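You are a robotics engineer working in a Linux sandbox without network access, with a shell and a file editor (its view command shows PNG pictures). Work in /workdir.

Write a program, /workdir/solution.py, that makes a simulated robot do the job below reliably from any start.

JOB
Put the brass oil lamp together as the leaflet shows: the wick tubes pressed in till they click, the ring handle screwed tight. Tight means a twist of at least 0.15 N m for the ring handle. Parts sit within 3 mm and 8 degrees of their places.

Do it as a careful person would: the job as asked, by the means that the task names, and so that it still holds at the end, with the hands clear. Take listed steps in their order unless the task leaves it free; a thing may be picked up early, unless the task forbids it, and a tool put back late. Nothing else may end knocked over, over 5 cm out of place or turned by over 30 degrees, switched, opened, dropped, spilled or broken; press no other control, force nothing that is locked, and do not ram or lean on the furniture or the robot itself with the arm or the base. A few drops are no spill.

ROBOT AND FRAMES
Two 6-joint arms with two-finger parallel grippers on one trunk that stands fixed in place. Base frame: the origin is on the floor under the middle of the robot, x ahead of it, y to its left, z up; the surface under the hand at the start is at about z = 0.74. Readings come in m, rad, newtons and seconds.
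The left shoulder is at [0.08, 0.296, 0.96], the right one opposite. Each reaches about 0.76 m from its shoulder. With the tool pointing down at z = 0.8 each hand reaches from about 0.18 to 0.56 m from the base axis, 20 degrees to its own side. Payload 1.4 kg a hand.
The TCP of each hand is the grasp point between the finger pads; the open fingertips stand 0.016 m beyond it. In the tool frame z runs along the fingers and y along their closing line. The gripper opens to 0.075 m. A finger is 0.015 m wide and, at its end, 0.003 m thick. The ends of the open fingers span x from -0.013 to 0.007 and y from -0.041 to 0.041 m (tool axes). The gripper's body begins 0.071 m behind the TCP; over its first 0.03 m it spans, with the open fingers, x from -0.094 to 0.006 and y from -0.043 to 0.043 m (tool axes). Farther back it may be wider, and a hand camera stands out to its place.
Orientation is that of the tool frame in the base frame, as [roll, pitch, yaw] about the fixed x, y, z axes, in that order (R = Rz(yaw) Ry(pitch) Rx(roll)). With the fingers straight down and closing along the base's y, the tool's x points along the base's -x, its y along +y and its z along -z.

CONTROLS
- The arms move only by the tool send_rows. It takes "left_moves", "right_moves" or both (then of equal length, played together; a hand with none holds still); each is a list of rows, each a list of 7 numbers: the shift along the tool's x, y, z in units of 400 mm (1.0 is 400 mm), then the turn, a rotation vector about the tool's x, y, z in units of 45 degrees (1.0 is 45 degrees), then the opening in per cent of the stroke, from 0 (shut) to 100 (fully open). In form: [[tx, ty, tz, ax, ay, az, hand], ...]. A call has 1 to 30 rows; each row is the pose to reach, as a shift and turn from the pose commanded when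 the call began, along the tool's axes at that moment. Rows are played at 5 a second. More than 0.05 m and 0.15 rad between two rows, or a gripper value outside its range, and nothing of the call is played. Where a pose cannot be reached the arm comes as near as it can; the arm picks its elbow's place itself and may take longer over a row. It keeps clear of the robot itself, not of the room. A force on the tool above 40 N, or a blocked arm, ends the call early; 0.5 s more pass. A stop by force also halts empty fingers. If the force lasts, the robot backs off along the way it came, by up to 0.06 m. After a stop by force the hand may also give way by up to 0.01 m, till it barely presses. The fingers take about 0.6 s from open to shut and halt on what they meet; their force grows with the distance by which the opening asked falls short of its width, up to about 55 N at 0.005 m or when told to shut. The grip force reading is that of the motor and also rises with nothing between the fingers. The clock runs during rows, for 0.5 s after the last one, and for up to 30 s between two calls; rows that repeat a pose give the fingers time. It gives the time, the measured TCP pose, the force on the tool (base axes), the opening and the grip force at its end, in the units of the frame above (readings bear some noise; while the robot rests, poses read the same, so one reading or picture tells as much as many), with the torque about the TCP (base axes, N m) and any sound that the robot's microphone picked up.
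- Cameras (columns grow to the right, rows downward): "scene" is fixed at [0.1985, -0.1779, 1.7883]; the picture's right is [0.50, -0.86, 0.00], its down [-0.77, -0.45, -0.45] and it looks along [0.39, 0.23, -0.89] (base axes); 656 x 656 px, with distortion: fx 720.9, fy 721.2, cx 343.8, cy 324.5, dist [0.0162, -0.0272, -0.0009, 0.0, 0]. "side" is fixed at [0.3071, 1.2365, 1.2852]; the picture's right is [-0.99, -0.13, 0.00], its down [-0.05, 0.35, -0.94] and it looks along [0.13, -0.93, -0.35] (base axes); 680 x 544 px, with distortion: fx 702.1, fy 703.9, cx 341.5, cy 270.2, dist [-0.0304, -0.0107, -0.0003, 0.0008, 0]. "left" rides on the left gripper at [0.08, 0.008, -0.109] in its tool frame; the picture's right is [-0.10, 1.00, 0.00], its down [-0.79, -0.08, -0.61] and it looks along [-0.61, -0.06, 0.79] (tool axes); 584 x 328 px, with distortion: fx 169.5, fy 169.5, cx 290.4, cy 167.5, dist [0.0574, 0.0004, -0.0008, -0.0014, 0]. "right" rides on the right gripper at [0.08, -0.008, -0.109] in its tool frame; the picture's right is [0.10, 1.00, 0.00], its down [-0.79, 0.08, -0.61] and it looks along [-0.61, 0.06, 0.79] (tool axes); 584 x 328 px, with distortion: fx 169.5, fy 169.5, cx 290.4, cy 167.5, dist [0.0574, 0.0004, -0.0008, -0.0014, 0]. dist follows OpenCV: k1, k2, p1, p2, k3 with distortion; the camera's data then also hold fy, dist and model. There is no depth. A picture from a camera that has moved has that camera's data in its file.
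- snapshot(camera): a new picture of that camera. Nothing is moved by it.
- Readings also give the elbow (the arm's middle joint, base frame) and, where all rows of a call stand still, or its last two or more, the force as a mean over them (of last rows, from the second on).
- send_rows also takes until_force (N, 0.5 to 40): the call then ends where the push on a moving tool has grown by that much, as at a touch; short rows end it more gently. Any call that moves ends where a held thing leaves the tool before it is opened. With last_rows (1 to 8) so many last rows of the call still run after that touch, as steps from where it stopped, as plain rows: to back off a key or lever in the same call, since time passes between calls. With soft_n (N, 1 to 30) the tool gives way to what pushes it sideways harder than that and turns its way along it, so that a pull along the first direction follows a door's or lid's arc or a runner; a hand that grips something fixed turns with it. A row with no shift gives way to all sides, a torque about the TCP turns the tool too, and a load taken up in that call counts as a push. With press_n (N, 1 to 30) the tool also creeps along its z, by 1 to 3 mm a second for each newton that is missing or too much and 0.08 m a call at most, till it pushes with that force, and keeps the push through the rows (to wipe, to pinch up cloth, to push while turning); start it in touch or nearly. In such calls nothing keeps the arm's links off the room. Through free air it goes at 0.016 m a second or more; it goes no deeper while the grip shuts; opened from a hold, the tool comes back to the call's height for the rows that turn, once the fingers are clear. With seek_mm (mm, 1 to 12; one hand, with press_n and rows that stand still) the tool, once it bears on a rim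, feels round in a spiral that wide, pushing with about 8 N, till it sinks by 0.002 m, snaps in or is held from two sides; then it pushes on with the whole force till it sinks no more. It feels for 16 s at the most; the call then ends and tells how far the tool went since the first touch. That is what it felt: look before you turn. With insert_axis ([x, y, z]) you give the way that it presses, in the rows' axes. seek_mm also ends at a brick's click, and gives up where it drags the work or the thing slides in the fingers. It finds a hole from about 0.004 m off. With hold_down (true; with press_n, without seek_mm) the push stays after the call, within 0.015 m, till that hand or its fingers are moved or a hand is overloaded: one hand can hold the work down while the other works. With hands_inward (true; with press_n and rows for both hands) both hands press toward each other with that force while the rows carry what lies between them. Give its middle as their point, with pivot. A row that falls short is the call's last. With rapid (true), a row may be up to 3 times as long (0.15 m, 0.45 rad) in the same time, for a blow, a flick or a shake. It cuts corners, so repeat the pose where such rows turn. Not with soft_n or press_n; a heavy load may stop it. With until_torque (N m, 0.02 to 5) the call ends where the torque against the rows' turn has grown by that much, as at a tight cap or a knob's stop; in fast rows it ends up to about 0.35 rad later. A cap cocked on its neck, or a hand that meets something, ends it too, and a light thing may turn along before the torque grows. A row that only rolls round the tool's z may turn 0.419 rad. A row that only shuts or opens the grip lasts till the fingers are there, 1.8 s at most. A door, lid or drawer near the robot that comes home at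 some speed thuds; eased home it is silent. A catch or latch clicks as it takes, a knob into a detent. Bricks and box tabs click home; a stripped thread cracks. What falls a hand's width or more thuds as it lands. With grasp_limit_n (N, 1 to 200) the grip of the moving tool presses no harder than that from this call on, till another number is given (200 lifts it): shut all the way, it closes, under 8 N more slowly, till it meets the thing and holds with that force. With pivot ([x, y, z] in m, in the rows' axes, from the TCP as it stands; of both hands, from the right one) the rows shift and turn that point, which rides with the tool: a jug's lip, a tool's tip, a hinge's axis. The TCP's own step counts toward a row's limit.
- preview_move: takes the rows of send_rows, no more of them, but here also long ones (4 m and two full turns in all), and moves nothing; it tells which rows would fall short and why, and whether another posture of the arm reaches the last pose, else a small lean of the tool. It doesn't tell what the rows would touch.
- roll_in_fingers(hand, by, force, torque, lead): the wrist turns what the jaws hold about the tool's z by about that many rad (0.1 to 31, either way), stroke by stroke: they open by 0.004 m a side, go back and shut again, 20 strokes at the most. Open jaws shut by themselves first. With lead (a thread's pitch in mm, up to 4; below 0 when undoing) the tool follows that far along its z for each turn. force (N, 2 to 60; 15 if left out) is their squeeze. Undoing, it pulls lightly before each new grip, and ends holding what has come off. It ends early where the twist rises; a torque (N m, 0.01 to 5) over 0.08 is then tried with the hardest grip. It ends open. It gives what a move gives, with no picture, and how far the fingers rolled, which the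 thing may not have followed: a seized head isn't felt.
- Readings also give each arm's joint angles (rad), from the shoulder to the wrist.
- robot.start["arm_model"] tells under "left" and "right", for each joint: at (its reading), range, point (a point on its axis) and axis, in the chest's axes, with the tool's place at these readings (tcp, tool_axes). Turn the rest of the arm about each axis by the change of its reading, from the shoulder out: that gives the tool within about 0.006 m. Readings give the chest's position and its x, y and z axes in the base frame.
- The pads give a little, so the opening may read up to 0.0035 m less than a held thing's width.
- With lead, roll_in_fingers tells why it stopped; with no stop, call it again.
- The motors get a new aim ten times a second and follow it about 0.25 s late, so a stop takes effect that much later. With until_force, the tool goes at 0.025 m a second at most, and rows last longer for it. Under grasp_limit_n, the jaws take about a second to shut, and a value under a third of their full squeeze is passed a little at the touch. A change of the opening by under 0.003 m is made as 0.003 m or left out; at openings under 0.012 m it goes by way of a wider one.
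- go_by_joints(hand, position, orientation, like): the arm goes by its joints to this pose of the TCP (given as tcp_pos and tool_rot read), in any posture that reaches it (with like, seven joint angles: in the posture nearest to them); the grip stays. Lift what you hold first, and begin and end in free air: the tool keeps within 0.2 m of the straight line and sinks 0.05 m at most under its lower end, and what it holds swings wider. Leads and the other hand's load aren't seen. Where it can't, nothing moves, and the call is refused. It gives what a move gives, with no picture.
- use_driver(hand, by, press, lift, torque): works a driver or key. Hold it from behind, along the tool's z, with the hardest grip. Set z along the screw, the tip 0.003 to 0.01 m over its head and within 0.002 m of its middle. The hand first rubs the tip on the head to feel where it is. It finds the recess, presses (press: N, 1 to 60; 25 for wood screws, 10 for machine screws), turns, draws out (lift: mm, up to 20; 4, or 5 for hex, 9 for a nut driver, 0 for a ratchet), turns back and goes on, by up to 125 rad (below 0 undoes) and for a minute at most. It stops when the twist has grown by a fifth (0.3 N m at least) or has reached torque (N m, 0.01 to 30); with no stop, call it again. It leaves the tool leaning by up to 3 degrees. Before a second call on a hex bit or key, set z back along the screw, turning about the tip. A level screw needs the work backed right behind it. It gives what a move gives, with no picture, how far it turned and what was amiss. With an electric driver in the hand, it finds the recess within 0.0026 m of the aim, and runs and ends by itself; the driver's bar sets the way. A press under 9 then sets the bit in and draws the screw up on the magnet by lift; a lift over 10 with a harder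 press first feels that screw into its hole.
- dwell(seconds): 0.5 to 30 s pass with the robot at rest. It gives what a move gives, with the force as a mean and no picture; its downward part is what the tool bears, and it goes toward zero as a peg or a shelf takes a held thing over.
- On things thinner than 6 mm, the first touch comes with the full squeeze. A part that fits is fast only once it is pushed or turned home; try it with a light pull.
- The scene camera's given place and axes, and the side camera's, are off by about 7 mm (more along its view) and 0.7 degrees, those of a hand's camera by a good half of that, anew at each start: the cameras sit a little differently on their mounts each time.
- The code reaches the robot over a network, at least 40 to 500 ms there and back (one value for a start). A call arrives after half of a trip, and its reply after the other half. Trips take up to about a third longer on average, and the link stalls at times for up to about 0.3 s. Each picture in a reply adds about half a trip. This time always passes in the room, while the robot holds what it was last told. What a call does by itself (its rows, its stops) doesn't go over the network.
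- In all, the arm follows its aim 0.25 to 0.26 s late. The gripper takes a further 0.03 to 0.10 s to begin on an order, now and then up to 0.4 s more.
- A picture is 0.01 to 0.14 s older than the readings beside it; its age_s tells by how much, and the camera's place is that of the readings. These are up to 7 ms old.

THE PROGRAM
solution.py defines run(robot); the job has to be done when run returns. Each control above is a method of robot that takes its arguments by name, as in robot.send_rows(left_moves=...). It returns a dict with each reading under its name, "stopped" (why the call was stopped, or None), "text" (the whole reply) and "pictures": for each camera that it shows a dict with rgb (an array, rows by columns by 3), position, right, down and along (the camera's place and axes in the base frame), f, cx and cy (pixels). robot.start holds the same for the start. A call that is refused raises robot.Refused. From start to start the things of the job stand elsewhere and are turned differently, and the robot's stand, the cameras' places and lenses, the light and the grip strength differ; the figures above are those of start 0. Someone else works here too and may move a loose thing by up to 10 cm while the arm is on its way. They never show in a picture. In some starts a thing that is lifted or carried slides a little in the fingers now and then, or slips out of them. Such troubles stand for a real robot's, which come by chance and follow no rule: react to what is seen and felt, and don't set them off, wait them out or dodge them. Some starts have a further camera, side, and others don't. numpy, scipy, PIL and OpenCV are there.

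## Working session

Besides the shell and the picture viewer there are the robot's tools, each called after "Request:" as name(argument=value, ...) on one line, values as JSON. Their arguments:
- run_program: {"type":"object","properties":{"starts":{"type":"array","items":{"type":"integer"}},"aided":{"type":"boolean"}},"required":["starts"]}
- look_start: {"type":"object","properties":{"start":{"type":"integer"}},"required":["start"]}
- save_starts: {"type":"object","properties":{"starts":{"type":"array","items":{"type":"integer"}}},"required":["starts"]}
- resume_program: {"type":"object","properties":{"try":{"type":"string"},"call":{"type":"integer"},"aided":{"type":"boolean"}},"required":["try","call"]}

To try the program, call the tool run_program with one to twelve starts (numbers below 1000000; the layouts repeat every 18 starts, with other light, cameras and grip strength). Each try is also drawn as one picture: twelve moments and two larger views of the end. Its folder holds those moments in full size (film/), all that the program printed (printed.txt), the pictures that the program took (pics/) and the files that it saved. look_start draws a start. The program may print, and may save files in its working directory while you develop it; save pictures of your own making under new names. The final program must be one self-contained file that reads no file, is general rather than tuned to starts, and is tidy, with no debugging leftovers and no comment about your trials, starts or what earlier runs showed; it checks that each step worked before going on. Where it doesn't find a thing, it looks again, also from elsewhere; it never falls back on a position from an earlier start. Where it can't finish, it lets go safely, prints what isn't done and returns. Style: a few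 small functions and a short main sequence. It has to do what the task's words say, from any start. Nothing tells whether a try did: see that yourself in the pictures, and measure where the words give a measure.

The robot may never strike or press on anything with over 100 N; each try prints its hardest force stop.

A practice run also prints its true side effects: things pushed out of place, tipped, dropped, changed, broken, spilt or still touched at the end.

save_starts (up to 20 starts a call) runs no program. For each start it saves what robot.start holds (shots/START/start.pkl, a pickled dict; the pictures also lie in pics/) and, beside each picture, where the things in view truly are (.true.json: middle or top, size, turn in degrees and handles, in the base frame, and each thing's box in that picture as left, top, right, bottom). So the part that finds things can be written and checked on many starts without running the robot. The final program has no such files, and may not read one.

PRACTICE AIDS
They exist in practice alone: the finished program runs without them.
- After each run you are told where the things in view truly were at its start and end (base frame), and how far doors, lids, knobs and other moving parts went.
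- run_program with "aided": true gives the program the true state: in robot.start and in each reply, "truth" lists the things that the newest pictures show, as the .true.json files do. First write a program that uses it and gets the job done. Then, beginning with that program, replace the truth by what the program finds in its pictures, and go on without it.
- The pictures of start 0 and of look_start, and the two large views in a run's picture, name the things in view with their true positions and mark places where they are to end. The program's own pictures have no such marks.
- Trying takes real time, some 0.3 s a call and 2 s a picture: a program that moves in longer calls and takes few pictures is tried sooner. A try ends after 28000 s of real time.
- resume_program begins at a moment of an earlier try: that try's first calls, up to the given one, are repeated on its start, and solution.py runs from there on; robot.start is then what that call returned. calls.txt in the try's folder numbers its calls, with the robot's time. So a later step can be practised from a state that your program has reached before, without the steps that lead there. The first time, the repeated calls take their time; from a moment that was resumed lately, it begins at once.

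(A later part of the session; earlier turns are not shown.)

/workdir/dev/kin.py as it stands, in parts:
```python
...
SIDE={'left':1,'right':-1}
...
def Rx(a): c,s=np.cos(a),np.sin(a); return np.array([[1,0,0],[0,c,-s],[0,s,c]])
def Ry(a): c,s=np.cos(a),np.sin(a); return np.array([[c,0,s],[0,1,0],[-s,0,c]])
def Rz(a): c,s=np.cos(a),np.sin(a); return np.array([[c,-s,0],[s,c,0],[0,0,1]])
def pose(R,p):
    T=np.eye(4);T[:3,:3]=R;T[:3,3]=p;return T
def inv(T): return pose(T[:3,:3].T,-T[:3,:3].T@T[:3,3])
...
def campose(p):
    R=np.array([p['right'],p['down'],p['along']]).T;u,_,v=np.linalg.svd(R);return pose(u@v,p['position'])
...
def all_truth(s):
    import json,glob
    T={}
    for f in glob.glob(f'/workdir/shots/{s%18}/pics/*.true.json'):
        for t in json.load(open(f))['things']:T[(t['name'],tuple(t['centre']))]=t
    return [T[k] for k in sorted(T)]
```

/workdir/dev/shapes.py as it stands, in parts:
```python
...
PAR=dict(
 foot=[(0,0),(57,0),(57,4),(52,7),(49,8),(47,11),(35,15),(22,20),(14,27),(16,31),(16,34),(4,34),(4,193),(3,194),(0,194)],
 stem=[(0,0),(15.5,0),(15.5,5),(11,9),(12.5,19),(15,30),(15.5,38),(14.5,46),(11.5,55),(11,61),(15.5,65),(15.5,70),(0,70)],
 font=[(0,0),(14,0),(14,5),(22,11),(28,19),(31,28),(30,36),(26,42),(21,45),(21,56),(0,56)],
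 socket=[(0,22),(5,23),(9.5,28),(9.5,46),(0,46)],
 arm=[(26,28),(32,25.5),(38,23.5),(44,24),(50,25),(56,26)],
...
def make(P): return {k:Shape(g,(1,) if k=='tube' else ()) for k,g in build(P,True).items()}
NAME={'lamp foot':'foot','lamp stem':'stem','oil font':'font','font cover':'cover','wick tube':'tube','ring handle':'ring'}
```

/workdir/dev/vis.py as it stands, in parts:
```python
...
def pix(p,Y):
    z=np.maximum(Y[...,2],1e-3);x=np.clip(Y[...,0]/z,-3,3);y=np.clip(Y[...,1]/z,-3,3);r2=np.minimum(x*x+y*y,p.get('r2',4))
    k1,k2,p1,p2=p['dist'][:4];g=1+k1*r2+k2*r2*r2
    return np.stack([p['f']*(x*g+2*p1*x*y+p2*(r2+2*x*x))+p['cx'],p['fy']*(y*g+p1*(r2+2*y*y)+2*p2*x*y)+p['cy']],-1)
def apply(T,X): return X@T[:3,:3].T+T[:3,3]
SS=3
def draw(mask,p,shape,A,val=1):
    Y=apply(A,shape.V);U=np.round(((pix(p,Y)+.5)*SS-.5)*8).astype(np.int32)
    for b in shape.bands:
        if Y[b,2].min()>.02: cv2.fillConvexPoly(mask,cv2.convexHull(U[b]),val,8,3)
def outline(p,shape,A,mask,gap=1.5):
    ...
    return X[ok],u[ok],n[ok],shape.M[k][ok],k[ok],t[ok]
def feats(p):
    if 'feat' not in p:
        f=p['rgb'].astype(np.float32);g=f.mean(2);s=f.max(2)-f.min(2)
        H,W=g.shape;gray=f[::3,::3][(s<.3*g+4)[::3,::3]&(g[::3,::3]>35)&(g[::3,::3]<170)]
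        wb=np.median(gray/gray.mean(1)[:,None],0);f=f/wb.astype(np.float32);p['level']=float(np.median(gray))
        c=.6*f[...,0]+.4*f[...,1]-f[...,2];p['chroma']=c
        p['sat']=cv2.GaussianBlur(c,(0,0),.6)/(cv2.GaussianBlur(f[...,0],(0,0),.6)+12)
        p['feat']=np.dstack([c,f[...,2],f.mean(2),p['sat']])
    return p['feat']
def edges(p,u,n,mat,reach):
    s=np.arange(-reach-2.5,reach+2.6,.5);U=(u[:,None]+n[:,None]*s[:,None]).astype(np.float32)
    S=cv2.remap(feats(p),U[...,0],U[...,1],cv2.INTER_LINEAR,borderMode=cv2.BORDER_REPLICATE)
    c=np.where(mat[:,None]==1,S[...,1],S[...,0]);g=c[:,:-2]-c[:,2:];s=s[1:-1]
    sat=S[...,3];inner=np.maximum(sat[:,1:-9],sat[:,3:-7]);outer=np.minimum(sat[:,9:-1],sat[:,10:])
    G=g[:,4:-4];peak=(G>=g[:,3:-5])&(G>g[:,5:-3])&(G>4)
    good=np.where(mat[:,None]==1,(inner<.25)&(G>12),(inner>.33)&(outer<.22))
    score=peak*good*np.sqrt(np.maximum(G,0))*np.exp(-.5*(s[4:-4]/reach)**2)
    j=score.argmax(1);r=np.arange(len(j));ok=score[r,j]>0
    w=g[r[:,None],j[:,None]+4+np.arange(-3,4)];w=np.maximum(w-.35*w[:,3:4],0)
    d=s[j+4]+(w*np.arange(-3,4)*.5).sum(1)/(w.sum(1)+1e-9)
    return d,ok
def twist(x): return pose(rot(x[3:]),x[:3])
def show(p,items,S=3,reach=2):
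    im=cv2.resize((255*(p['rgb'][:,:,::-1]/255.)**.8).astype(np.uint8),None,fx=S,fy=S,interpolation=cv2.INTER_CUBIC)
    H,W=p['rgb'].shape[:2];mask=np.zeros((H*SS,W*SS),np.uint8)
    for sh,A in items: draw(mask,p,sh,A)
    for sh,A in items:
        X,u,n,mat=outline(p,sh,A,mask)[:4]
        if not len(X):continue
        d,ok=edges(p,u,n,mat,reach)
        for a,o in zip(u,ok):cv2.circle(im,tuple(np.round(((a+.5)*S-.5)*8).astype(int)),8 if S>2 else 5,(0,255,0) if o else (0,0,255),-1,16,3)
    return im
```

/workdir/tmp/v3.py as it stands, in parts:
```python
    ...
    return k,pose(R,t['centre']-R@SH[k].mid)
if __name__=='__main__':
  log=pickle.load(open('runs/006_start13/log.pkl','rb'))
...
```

View /workdir/tmp/a.png

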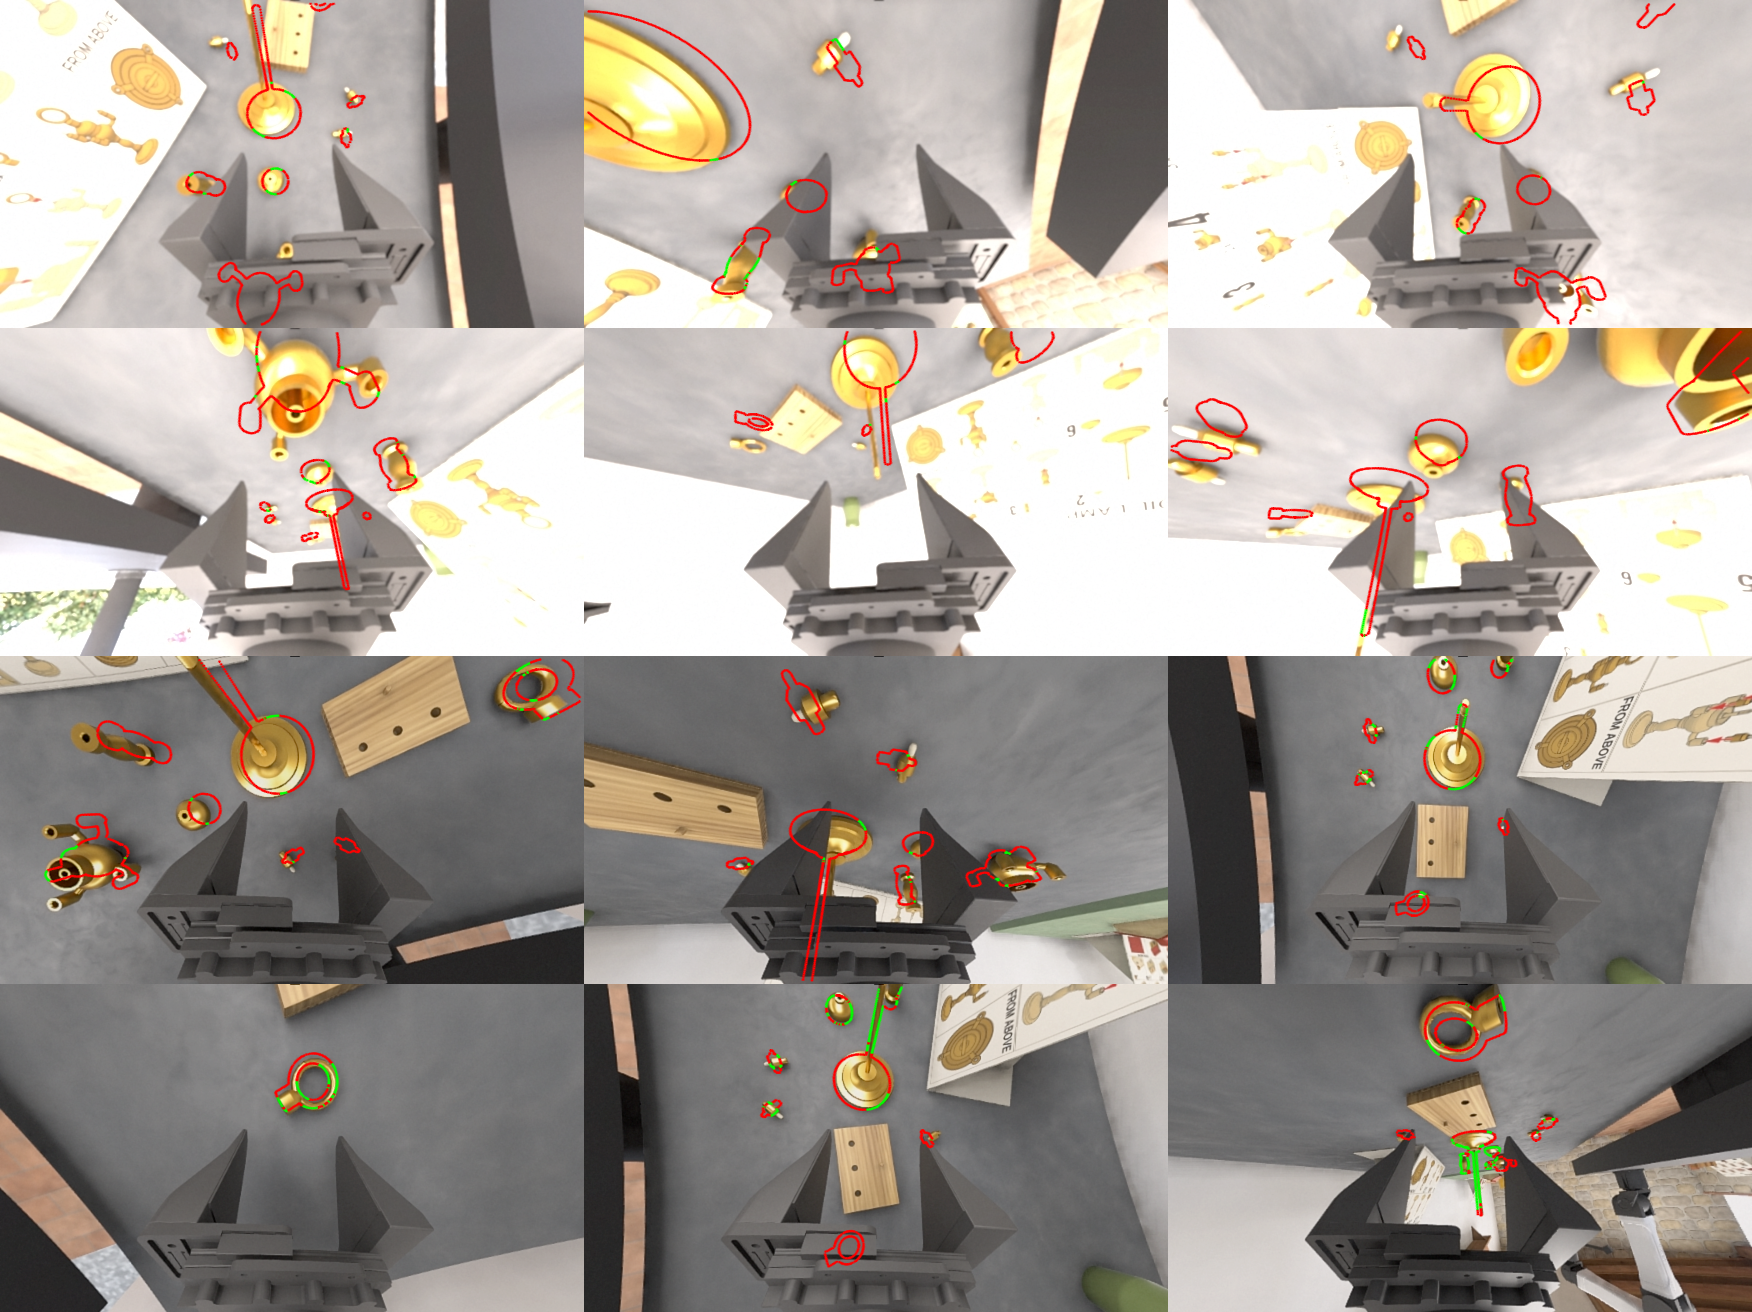

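View /workdir/tmp/b.png

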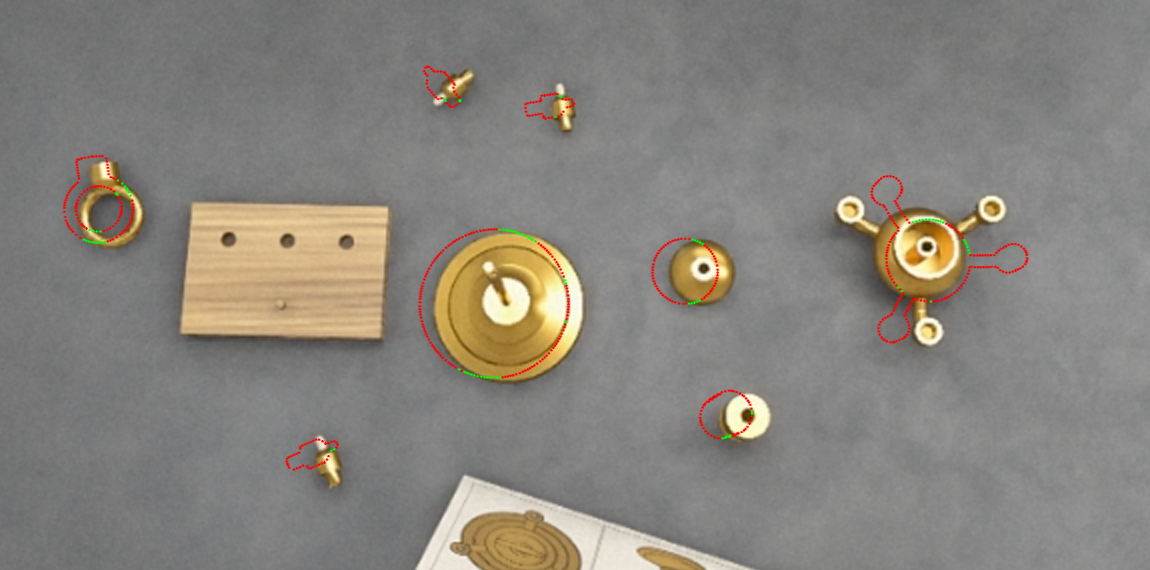

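Request:
save_starts(starts=[18,19,20,21,22,23,24,25,26,27,28,29,30,31,32,33,34,35,36,37])

```text
shots/18: start.pkl, pics/000_scene.true.json, pics/000_right.true.json, pics/000_left.true.json, pics/000_side.true.json
shots/19: start.pkl, pics/000_scene.true.json, pics/000_right.true.json, pics/000_left.true.json, pics/000_side.true.json
shots/20: start.pkl, pics/000_scene.true.json, pics/000_right.true.json, pics/000_left.true.json, pics/000_side.true.json
shots/21: start.pkl, pics/000_scene.true.json, pics/000_right.true.json, pics/000_left.true.json, pics/000_side.true.json
shots/22: start.pkl, pics/000_scene.true.json, pics/000_right.true.json, pics/000_left.true.json, pics/000_side.true.json
shots/23: start.pkl, pics/000_scene.true.json, pics/000_right.true.json, pics/000_left.true.json, pics/000_side.true.json
shots/24: start.pkl, pics/000_scene.true.json, pics/000_right.true.json, pics/000_left.true.json, pics/000_side.true.json
shots/25: start.pkl, pics/000_scene.true.json, pics/000_right.true.json, pics/000_left.true.json, pics/000_side.true.json
shots/26: start.pkl, pics/000_scene.true.json, pics/000_right.true.json, pics/000_left.true.json, pics/000_side.true.json
shots/27: start.pkl, pics/000_scene.true.json, pics/000_right.true.json, pics/000_left.true.json, pics/000_side.true.json
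shots/28: start.pkl, pics/000_scene.true.json, pics/000_right.true.json, pics/000_left.true.json, pics/000_side.true.json
shots/29: start.pkl, pics/000_scene.true.json, pics/000_right.true.json, pics/000_left.true.json, pics/000_side.true.json
shots/30: start.pkl, pics/000_scene.true.json, pics/000_right.true.json, pics/000_left.true.json, pics/000_side.true.json
shots/31: start.pkl, pics/000_scene.true.json, pics/000_right.true.json, pics/000_left.true.json, pics/000_side.true.json
shots/32: start.pkl, pics/000_scene.true.json, pics/000_right.true.json, pics/000_left.true.json, pics/000_side.true.json
shots/33: start.pkl, pics/000_scene.true.json, pics/000_right.true.json, pics/000_left.true.json, pics/000_side.true.json
shots/34: start.pkl, pics/000_scene.true.json, pics/000_right.true.json, pics/000_left.true.json, pics/000_side.true.json
shots/35: start.pkl, pics/000_scene.true.json, pics/000_right.true.json, pics/000_left.true.json, pics/000_side.true.json
shots/36: start.pkl, pics/000_scene.true.json, pics/000_right.true.json, pics/000_left.true.json, pics/000_side.true.json
shots/37: start.pkl, pics/000_scene.true.json, pics/000_right.true.json, pics/000_left.true.json, pics/000_side.true.json
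```

```bash
cd /workdir; python - <<'E'
import pickle,cv2,numpy as np
rows=[];st=[]
for s in range(38):
    d=pickle.load(open(f'shots/{s}/start.pkl','rb'))
    for c in('left','right'):
        im=d['pictures'][c]['rgb'];m=np.median(im[90:150,150:450].reshape(-1,3),0)
        g=im.astype(float).mean(2)[290:320,240:340]
        st.append((m.mean(),s,c,m,im))
    print(s,list(d['pictures']),st[-2][3],st[-1][3],np.median(d['pictures']['scene']['rgb'][250:400,250:400].reshape(-1,3),0),d['pictures']['scene']['position'],d['pictures']['scene']['f'],d['left_tcp_pos'])
st.sort(key=lambda a:a[0])
cast=sorted(st,key=lambda a:a[3][0]/a[3][2])
sel=st[:3]+st[-3:]+cast[:1]+cast[-2:]
cv2.imwrite('tmp/a.png',np.vstack([np.hstack([a[4][:,:,::-1] for a in sel[i:i+3]]) for i in(0,3,6)]))
E
```

```text
0 ['scene', 'right', 'left', 'side'] [114. 108. 100.] [94. 94. 92.] [76. 77. 77.] [ 0.1985 -0.1779  1.7883] 720.9 [0.316, 0.2376, 0.9663]
1 ['scene', 'right', 'left', 'side'] [109.  98.  91.] [79. 79. 77.] [86. 88. 87.] [ 0.1231 -0.1966  1.717 ] 688.9 [0.344, 0.1943, 0.966]
2 ['scene', 'right', 'left', 'side'] [90. 90. 91.] [86. 86. 86.] [100. 100. 100.] [ 0.7839 -0.2104  2.0379] 912.2 [0.3162, 0.1042, 0.9668]
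3 ['scene', 'right', 'left', 'side'] [98. 94. 90.] [80. 80. 78.] [92. 91. 88.] [ 0.357  -0.0592  1.7545] 545.5 [0.3275, 0.2215, 0.9661]
4 ['scene', 'right', 'left', 'side'] [102. 105. 104.] [92. 93. 92.] [85. 86. 84.] [ 0.2657 -0.2072  1.7603] 599.7 [0.3131, 0.2388, 0.9661]
5 ['scene', 'right', 'left', 'side'] [110. 109. 106.] [84. 86. 86.] [73. 77. 75.] [0.2325 0.1954 1.7479] 781.1 [0.348, 0.3012, 0.9654]
6 ['scene', 'right', 'left', 'side'] [109. 110. 109.] [79. 82. 82.] [97. 98. 96.] [0.8579 0.3426 2.0479] 912.2 [0.354, 0.2602, 0.965]
7 ['scene', 'right', 'left', 'side'] [99. 98. 96.] [89. 89. 88.] [99. 84. 78.] [0.115  0.0574 2.1067] 832.9 [0.27, 0.0454, 0.9663]
8 ['scene', 'right', 'left', 'side'] [102. 104. 102.] [76. 77. 77.] [92. 90. 90.] [0.4901 0.0595 2.1691] 816.6 [0.3111, 0.2431, 0.9653]
9 ['scene', 'right', 'left', 'side'] [ 99. 102. 102.] [82. 86. 87.] [70. 72. 73.] [ 0.0805 -0.0138  1.7919] 769.4 [0.3006, 0.1448, 1.0142]
10 ['scene', 'right', 'left', 'side'] [116. 117. 115.] [131. 129. 114.] [103. 102.  98.] [0.5987 0.2822 1.7056] 667.8 [0.3172, 0.1, 0.9657]
11 ['scene', 'right', 'left', 'side'] [89. 90. 88.] [81. 81. 81.] [86. 90. 91.] [ 0.3359 -0.3145  1.7671] 623.0 [0.3319, 0.2645, 0.9979]
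12 ['scene', 'right', 'left', 'side'] [100.  92.  84.] [66. 66. 66.] [89. 89. 89.] [ 0.4475 -0.0864  1.8436] 556.2 [0.3369, 0.2069, 0.9661]
13 ['scene', 'right', 'left', 'side'] [228. 218. 214.] [77. 76. 76.] [95. 95. 93.] [0.6131 0.0807 1.7915] 684.9 [0.3364, 0.2083, 0.9668]
14 ['scene', 'right', 'left', 'side'] [126. 126. 124.] [102. 104.  99.] [112. 106.  99.] [0.2748 0.0713 1.8092] 683.8 [0.2675, 0.0542, 0.9874]
15 ['scene', 'right', 'left', 'side'] [87. 89. 88.] [90. 92. 94.] [106. 105. 104.] [ 0.4955 -0.0247  1.7641] 641.2 [0.3271, 0.2202, 0.9879]
16 ['scene', 'right', 'left', 'side'] [97. 97. 96.] [88. 87. 86.] [103. 102.  98.] [0.3837 0.0336 1.7849] 721.2 [0.2654, 0.0617, 0.9667]
17 ['scene', 'right', 'left', 'side'] [ 96.  99. 101.] [77. 79. 81.] [84. 86. 87.] [0.2708 0.0349 1.7718] 695.1 [0.3163, 0.1056, 0.9668]
18 ['scene', 'right', 'left', 'side'] [106. 106. 106.] [79. 84. 85.] [93. 97. 99.] [ 0.2317 -0.1668  1.8079] 725.7 [0.2923, 0.268, 0.9658]
19 ['scene', 'right', 'left', 'side'] [100.  89.  83.] [87. 86. 85.] [96. 98. 98.] [ 0.2036 -0.3067  1.7128] 688.2 [0.2918, 0.1643, 1.0288]
20 ['scene', 'right', 'left', 'side'] [102. 104. 105.] [88. 93. 95.] [75. 75. 71.] [0.1382 0.1801 2.0515] 912.2 [0.3172, 0.1011, 0.9668]
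21 ['scene', 'right', 'left', 'side'] [108. 108. 104.] [95. 96. 94.] [92. 93. 90.] [0.7657 0.0702 1.6941] 646.0 [0.2892, 0.1658, 1.002]
22 ['scene', 'right', 'left', 'side'] [90. 88. 84.] [86. 88. 87.] [101. 103. 101.] [ 0.7493 -0.038   2.0871] 912.2 [0.3515, 0.2929, 0.9655]
23 ['scene', 'right', 'left', 'side'] [95. 97. 93.] [73. 74. 75.] [82. 85. 86.] [ 0.2683 -0.0314  1.8044] 644.7 [0.3178, 0.2348, 0.9658]
24 ['scene', 'right', 'left', 'side'] [80. 78. 75.] [88. 89. 89.] [96. 98. 97.] [ 0.6849 -0.0814  1.7382] 597.0 [0.3187, 0.2314, 0.9656]
25 ['scene', 'right', 'left', 'side'] [105. 106. 104.] [90. 91. 89.] [ 97. 101. 104.] [0.4844 0.2268 1.7389] 765.6 [0.2693, 0.0519, 0.9662]
26 ['scene', 'right', 'left', 'side'] [87. 83. 84.] [75. 76. 77.] [90. 90. 92.] [0.1752 0.0803 1.8049] 541.7 [0.3528, 0.2762, 0.9655]
27 ['scene', 'right', 'left', 'side'] [96. 95. 95.] [83. 78. 74.] [73. 76. 76.] [0.0025 0.3247 2.0965] 912.2 [0.3318, 0.213, 0.9665]
28 ['scene', 'right', 'left', 'side'] [107. 100.  95.] [100. 100.  95.] [103. 100.  99.] [0.5458 0.1463 1.7553] 628.2 [0.3218, 0.0836, 0.9661]
29 ['scene', 'right', 'left', 'side'] [92. 97. 98.] [97. 98. 97.] [108. 112. 113.] [ 0.3551 -0.2662  1.8262] 655.4 [0.2337, 0.4975, 0.9647]
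30 ['scene', 'right', 'left', 'side'] [101. 102. 101.] [93. 90. 88.] [72. 74. 74.] [ 0.2354 -0.0131  1.8325] 677.9 [0.3431, 0.1922, 0.9659]
31 ['scene', 'right', 'left', 'side'] [100. 104. 107.] [83. 86. 90.] [97. 95. 90.] [0.3897 0.1686 2.1643] 912.2 [0.293, 0.1591, 0.9996]
32 ['scene', 'right', 'left', 'side'] [119. 116. 113.] [104. 105. 102.] [102.  98.  96.] [0.3978 0.3738 2.0894] 912.2 [0.2728, 0.0303, 0.9606]
33 ['scene', 'right', 'left', 'side'] [85. 93. 97.] [103. 101.  97.] [75. 75. 73.] [-0.0426  0.3099  2.0373] 912.2 [0.3257, 0.2918, 0.9655]
34 ['scene', 'right', 'left', 'side'] [95. 97. 96.] [81. 84. 84.] [ 98. 100.  98.] [ 0.2822 -0.2098  1.7832] 728.8 [0.3223, 0.0827, 0.9673]
35 ['scene', 'right', 'left', 'side'] [121. 117. 114.] [110. 108. 106.] [ 98. 100.  98.] [ 0.6474 -0.3109  1.7262] 723.3 [0.3028, 0.1403, 0.9667]
36 ['scene', 'right', 'left', 'side'] [111. 107.  99.] [84. 85. 85.] [96. 96. 97.] [0.3226 0.0894 1.8419] 681.6 [0.312, 0.2984, 0.9661]
37 ['scene', 'right', 'left', 'side'] [95. 92. 88.] [ 99. 100.  98.] [82. 81. 79.] [ 0.1977 -0.3043  2.0865] 912.2 [0.3002, 0.1485, 0.9662]
```

View /workdir/tmp/a.png

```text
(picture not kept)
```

```bash
cd /workdir
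python - <<'E'
s=open('dev/vis.py').read()
i=s.index('def feats(p):');j=s.index('def twist(x)')
s=s[:i]+'''def feats(p):
    if 'feat' not in p:
        f=p['rgb'].astype(np.float32);sub=f[::3,::3].reshape(-1,3);g=sub.mean(1)
        gray=sub[(np.ptp(sub,axis=1)<.3*g+4)&(g>45)&(g<235)]
        wb=np.median(gray/gray.mean(1)[:,None],0).astype(np.float32);top=f.min(2)>250
        f=np.where(top[...,None],f,f/wb);c=.6*f[...,0]+.4*f[...,1]-f[...,2];lum=f.mean(2)
        b=cv2.GaussianBlur(f,(0,0),.5);r,gr,bl=b[...,0],b[...,1],b[...,2]
        sat=(.6*r+.4*gr-bl)/(np.minimum(r,200)+12)
        hue=np.clip(((gr-bl)/(np.abs(r-bl)+1)-.3)/.15,0,1)*np.clip((r-gr+14)/8,0,1)
        brass=np.clip((sat-.14)/.24,0,1)*np.maximum(hue,np.clip((sat-.5)/.1,0,1))
        p['brass']=brass.astype(np.float32);p['sat']=sat
        p['feat']=np.dstack([c,lum,brass]).astype(np.float32)
    return p['feat']
def edges(p,u,n,mat,reach):
    s=np.arange(-reach-2.5,reach+2.6,.5);U=(u[:,None]+n[:,None]*s[:,None]).astype(np.float32)
    S=cv2.remap(feats(p),U[...,0],U[...,1],cv2.INTER_LINEAR,borderMode=cv2.BORDER_REPLICATE)
    D=S[:,:-2]-S[:,2:];g=np.hypot(np.maximum(D[...,0],0),LUMW*D[...,1]);s=s[1:-1]
    b=S[...,2];inner=np.maximum(b[:,1:-9],b[:,3:-7]);outer=np.minimum(b[:,9:-1],b[:,10:])
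    lin=S[:,3:-7,1];glint=(lin>1.5*S[:,9:-1,1])&(D[:,4:-4,1]>15)
    G=g[:,4:-4];peak=(G>=g[:,3:-5])&(G>g[:,5:-3])&(G>4)
    good=np.where(mat[:,None]==1,glint*(inner<.5),np.maximum(np.clip(inner-outer-.35,0,.4)/.4,.5*glint*(outer<.2)*(lin>200)))
    score=peak*good*G**.3*np.exp(-.5*(s[4:-4]/reach)**2)
    j=score.argmax(1);r=np.arange(len(j));ok=score[r,j]>0
    k=j[:,None]+4+np.arange(-3,4);w=D[r[:,None],k,:2]*[1,LUMW];w=(w*w[:,3:4]).sum(2);w=np.maximum(w-.35*w[:,3:4],0)
    d=s[j+4]+(w*np.arange(-3,4)*.5).sum(1)/(w.sum(1)+1e-9)
    return d,ok
LUMW=.7
def flow(p,Y):
    "pixel motion of camera-frame points under a camera-frame twist"
    u=pix(p,Y);J=np.stack([(pix(p,Y+1e-5*e)-u)*1e5 for e in np.eye(3)],-1)
    return np.concatenate([J,np.cross(Y[:,None],J)],-1)
def cem(p,u,n,J,rng,rounds=7,N=600):
    "J: pixel motion per unit of the whitened state"
    feats(p);m=J.shape[2];mu=np.zeros(m);C=np.eye(m);H,W=p['brass'].shape
    spread=np.sqrt((J**2).sum((1,2)).mean())
    for k in range(rounds):
        x=mu+rng.standard_normal((N*(4 if k==0 else 1),m))@np.linalg.cholesky(C).T*(1.3 if k==0 else 1.2);x[0]=mu
        sg=float(np.clip(np.sqrt(np.einsum('pam,mn,pan->p',J,C,J).mean())/5,.6,3))
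        B=cv2.GaussianBlur(p['brass'],(0,0),sg);U=(u+(x@J.reshape(-1,m).T).reshape(len(x),-1,2)).astype(np.float32);o=(n*(sg+.7)).astype(np.float32)
        sc=(cv2.remap(B,U-o,None,cv2.INTER_LINEAR)-cv2.remap(B,U+o,None,cv2.INTER_LINEAR)).mean(1)-.002*(x*x).sum(1)
        e=x[np.argsort(-sc)[:30]];mu=e[:10].mean(0);C=(e-mu).T@(e-mu)/30*.8+.1*C
    return mu,sc.max()
'''+s[j:]
open('dev/vis.py','w').write(s)
E
cat > tmp/ba0.py <<'E'
import sys;sys.path.insert(0,'dev')
from shapes import *
import os
if os.path.exists('tmp/par.pkl'):PAR=pickle.load(open('tmp/par.pkl','rb'))
SH=make(PAR)
def truepose(t):
    k=NAME[t['name']];R=Rz(np.radians(t['yaw']));c=np.array(t['centre'])
    if k=='tube':R=R@Ry(np.pi/2);return k,pose(R,c-R@[0,0,.019])
    if k=='ring':R=R@Rx(np.radians(t['tilt']));return k,pose(R,c-R@[0,0,.033])
    if k=='font':R=R@Rz(np.pi/2);return k,pose(R,[*(c-R@[.015,0,0]*0)[:2],.74])
    return k,pose(R,[*c[:2],.74])
def fitcam(p,C,th,sig,rng,coarse=True):
    H,W=p['rgb'].shape[:2];x=np.zeros(6);Ci=inv(C);cen=np.array([0,0,.13 if W==584 else 1.0])
    L=np.diag(sig);L[:3,3:]=np.cross(cen,np.eye(3)).T*sig[3]
    for it,reach in enumerate(([0,0] if coarse else [])+[3,2,2,1.5,1.5]):
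        V=twist(L@x)@Ci;mask=np.zeros((H*SS,W*SS),np.uint8)
        for k,T in th:draw(mask,p,SH[k],V@T)
        O=[outline(p,SH[k],V@T,mask) for k,T in th]
        Y=np.vstack([apply(V@T,o[0]) for (k,T),o in zip(th,O)]);u,n,mat=[np.concatenate([o[i] for o in O]) for i in(1,2,3)]
        if len(u)<30:return None
        J=flow(p,Y)@L
        if reach==0:
            i=rng.permutation(np.nonzero((mat==0)&(Y[:,2]>.09))[0])[:250]
            if len(i)<20:return None
            f=1 if it==0 else .4
            x=x+f*cem(p,u[i],n[i],J[i]*f,rng)[0];continue
        d,ok=edges(p,u,n,mat,reach);A=np.einsum('pa,pam->pm',n,J)[ok];d=d[ok];dx=np.zeros(6)
        for _ in range(5):
            w=1/(1+((d-A@dx)/(.3*reach))**2);Hs=A.T@(A*w[:,None])
            dx=np.linalg.solve(Hs+np.eye(6),A.T@(w*d)-x)
        x+=dx
    return inv(twist(L@x)@Ci),int((w>.5).sum()),len(u),np.median(np.abs(d-A@dx)) if len(d) else 9
if __name__=='__main__':
  rng=np.random.default_rng(0);out=[]
  for s in(2,9,13):
    log=pickle.load(open(f'runs/006_start{s}/log.pkl','rb'))
    th=[truepose(t) for t in all_truth(s) if t['name'] in NAME];ims=[]
    for l in [l for l in log if l['kind']=='pic']:
        p=l['pic'];hand=l['cam'] in SIDE
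        f=fitcam(p,campose(p),th,np.array([.008]*3+[.045]*3) if hand else np.array([.012]*3+[.01]*3),rng)
        if f is None:continue
        if hand:ims.append(show(p,[(SH[k],inv(f[0])@T) for k,T in th],1))
        out.append(dict(s=s,cam=l['cam'],C=f[0],fit=f[1:],pic={k:v for k,v in p.items() if k not in('feat','brass','sat')},r=l['r'],cmd=l['cmd']))
    print(s,[(o['fit'][0],o['fit'][1],round(float(o['fit'][2]),2)) for o in out if o['s']==s])
    if s==9:cv2.imwrite('tmp/a.png',np.vstack([np.hstack(ims[i:i+3]) for i in (0,3,30)]))
  pickle.dump(out,open('tmp/views.pkl','wb'))
E
time python tmp/ba0.py
```

```text
2 [(274, 806, 0.44), (321, 867, 0.38), (243, 447, 0.25), (186, 763, 0.38), (222, 860, 0.57), (135, 646, 0.37), (246, 458, 0.34), (106, 131, 0.09), (148, 393, 0.09), (340, 796, 0.3), (223, 448, 0.15), (336, 759, 0.22), (180, 490, 0.18), (188, 831, 0.44), (225, 405, 0.27), (256, 695, 0.13), (160, 433, 0.14), (106, 449, 0.37), (185, 475, 0.17), (311, 469, 0.19), (267, 504, 0.37), (283, 777, 0.36), (233, 464, 0.24), (256, 835, 0.26), (220, 543, 0.23), (137, 438, 0.54), (66, 250, 0.48), (71, 249, 0.46), (233, 375, 0.2), (212, 773, 0.36), (212, 398, 0.2), (339, 854, 0.44), (218, 423, 0.21), (223, 551, 0.31), (205, 529, 0.18), (127, 253, 0.36), (255, 632, 0.19), (259, 422, 0.19), (189, 549, 0.13), (108, 595, 0.56), (187, 432, 0.12), (242, 607, 0.19), (208, 381, 0.14), (340, 671, 0.22), (254, 474, 0.13), (154, 302, 0.36), (192, 302, 0.18), (138, 235, 0.25), (197, 596, 0.38), (102, 229, 0.34), (187, 468, 0.18), (293, 748, 0.4), (210, 365, 0.32), (202, 355, 0.32)]
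9 [(266, 850, 0.45), (161, 809, 0.35), (277, 918, 0.38), (118, 222, 0.35), (174, 431, 0.1), (279, 890, 0.3), (152, 327, 0.1), (225, 586, 0.08), (275, 469, 0.21), (273, 715, 0.35), (287, 518, 0.36), (92, 310, 0.39), (163, 400, 0.12), (253, 712, 0.12), (268, 413, 0.2), (192, 372, 0.3), (226, 507, 0.17), (229, 433, 0.08), (281, 490, 0.2), (100, 197, 0.37), (339, 532, 0.3), (264, 544, 0.24), (254, 388, 0.17), (318, 515, 0.25), (314, 469, 0.2), (227, 498, 0.09), (116, 317, 0.25), (117, 319, 0.33), (240, 568, 0.36), (237, 651, 0.42), (183, 433, 0.36), (167, 546, 0.38), (190, 325, 0.27), (210, 639, 0.24), (216, 312, 0.24), (186, 856, 0.34), (198, 397, 0.39), (296, 687, 0.34), (215, 443, 0.36), (280, 568, 0.27), (181, 378, 0.3), (284, 574, 0.22), (194, 376, 0.25), (329, 839, 0.41), (207, 334, 0.27), (289, 763, 0.37), (204, 543, 0.4), (94, 220, 0.36), (234, 394, 0.32), (100, 363, 0.46), (212, 405, 0.3), (137, 573, 0.4), (147, 278, 0.32), (160, 284, 0.29)]
13 [(266, 766, 0.42), (323, 813, 0.26), (209, 646, 0.39), (267, 746, 0.15), (190, 675, 0.35), (165, 806, 0.4), (225, 427, 0.39), (178, 1088, 0.46), (245, 452, 0.31), (248, 784, 0.44), (176, 715, 0.42), (145, 872, 0.55), (258, 582, 0.18), (53, 291, 0.21), (232, 699, 0.38), (132, 803, 0.59), (201, 659, 0.34), (249, 763, 0.46), (266, 429, 0.24), (221, 640, 0.32), (181, 460, 0.41), (223, 652, 0.4), (225, 630, 0.35), (277, 823, 0.35), (219, 614, 0.33), (150, 1055, 0.56), (132, 357, 0.34), (145, 363, 0.35), (328, 1078, 0.44), (233, 891, 0.39), (233, 430, 0.19), (100, 195, 0.35), (270, 524, 0.18), (273, 664, 0.38), (337, 510, 0.16), (311, 723, 0.38), (233, 477, 0.29), (215, 600, 0.31), (261, 506, 0.21), (199, 614, 0.38), (234, 555, 0.34), (203, 573, 0.37), (314, 992, 0.42), (217, 898, 0.44), (253, 499, 0.27), (274, 556, 0.28), (254, 503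, 0.22), (197, 682, 0.48), (276, 566, 0.24), (167, 333, 0.31), (227, 463, 0.32), (250, 646, 0.25), (75, 150, 0.41), (77, 153, 0.39)]
real	0m17.633s
user	0m33.670s
sys	0m0.770s
```

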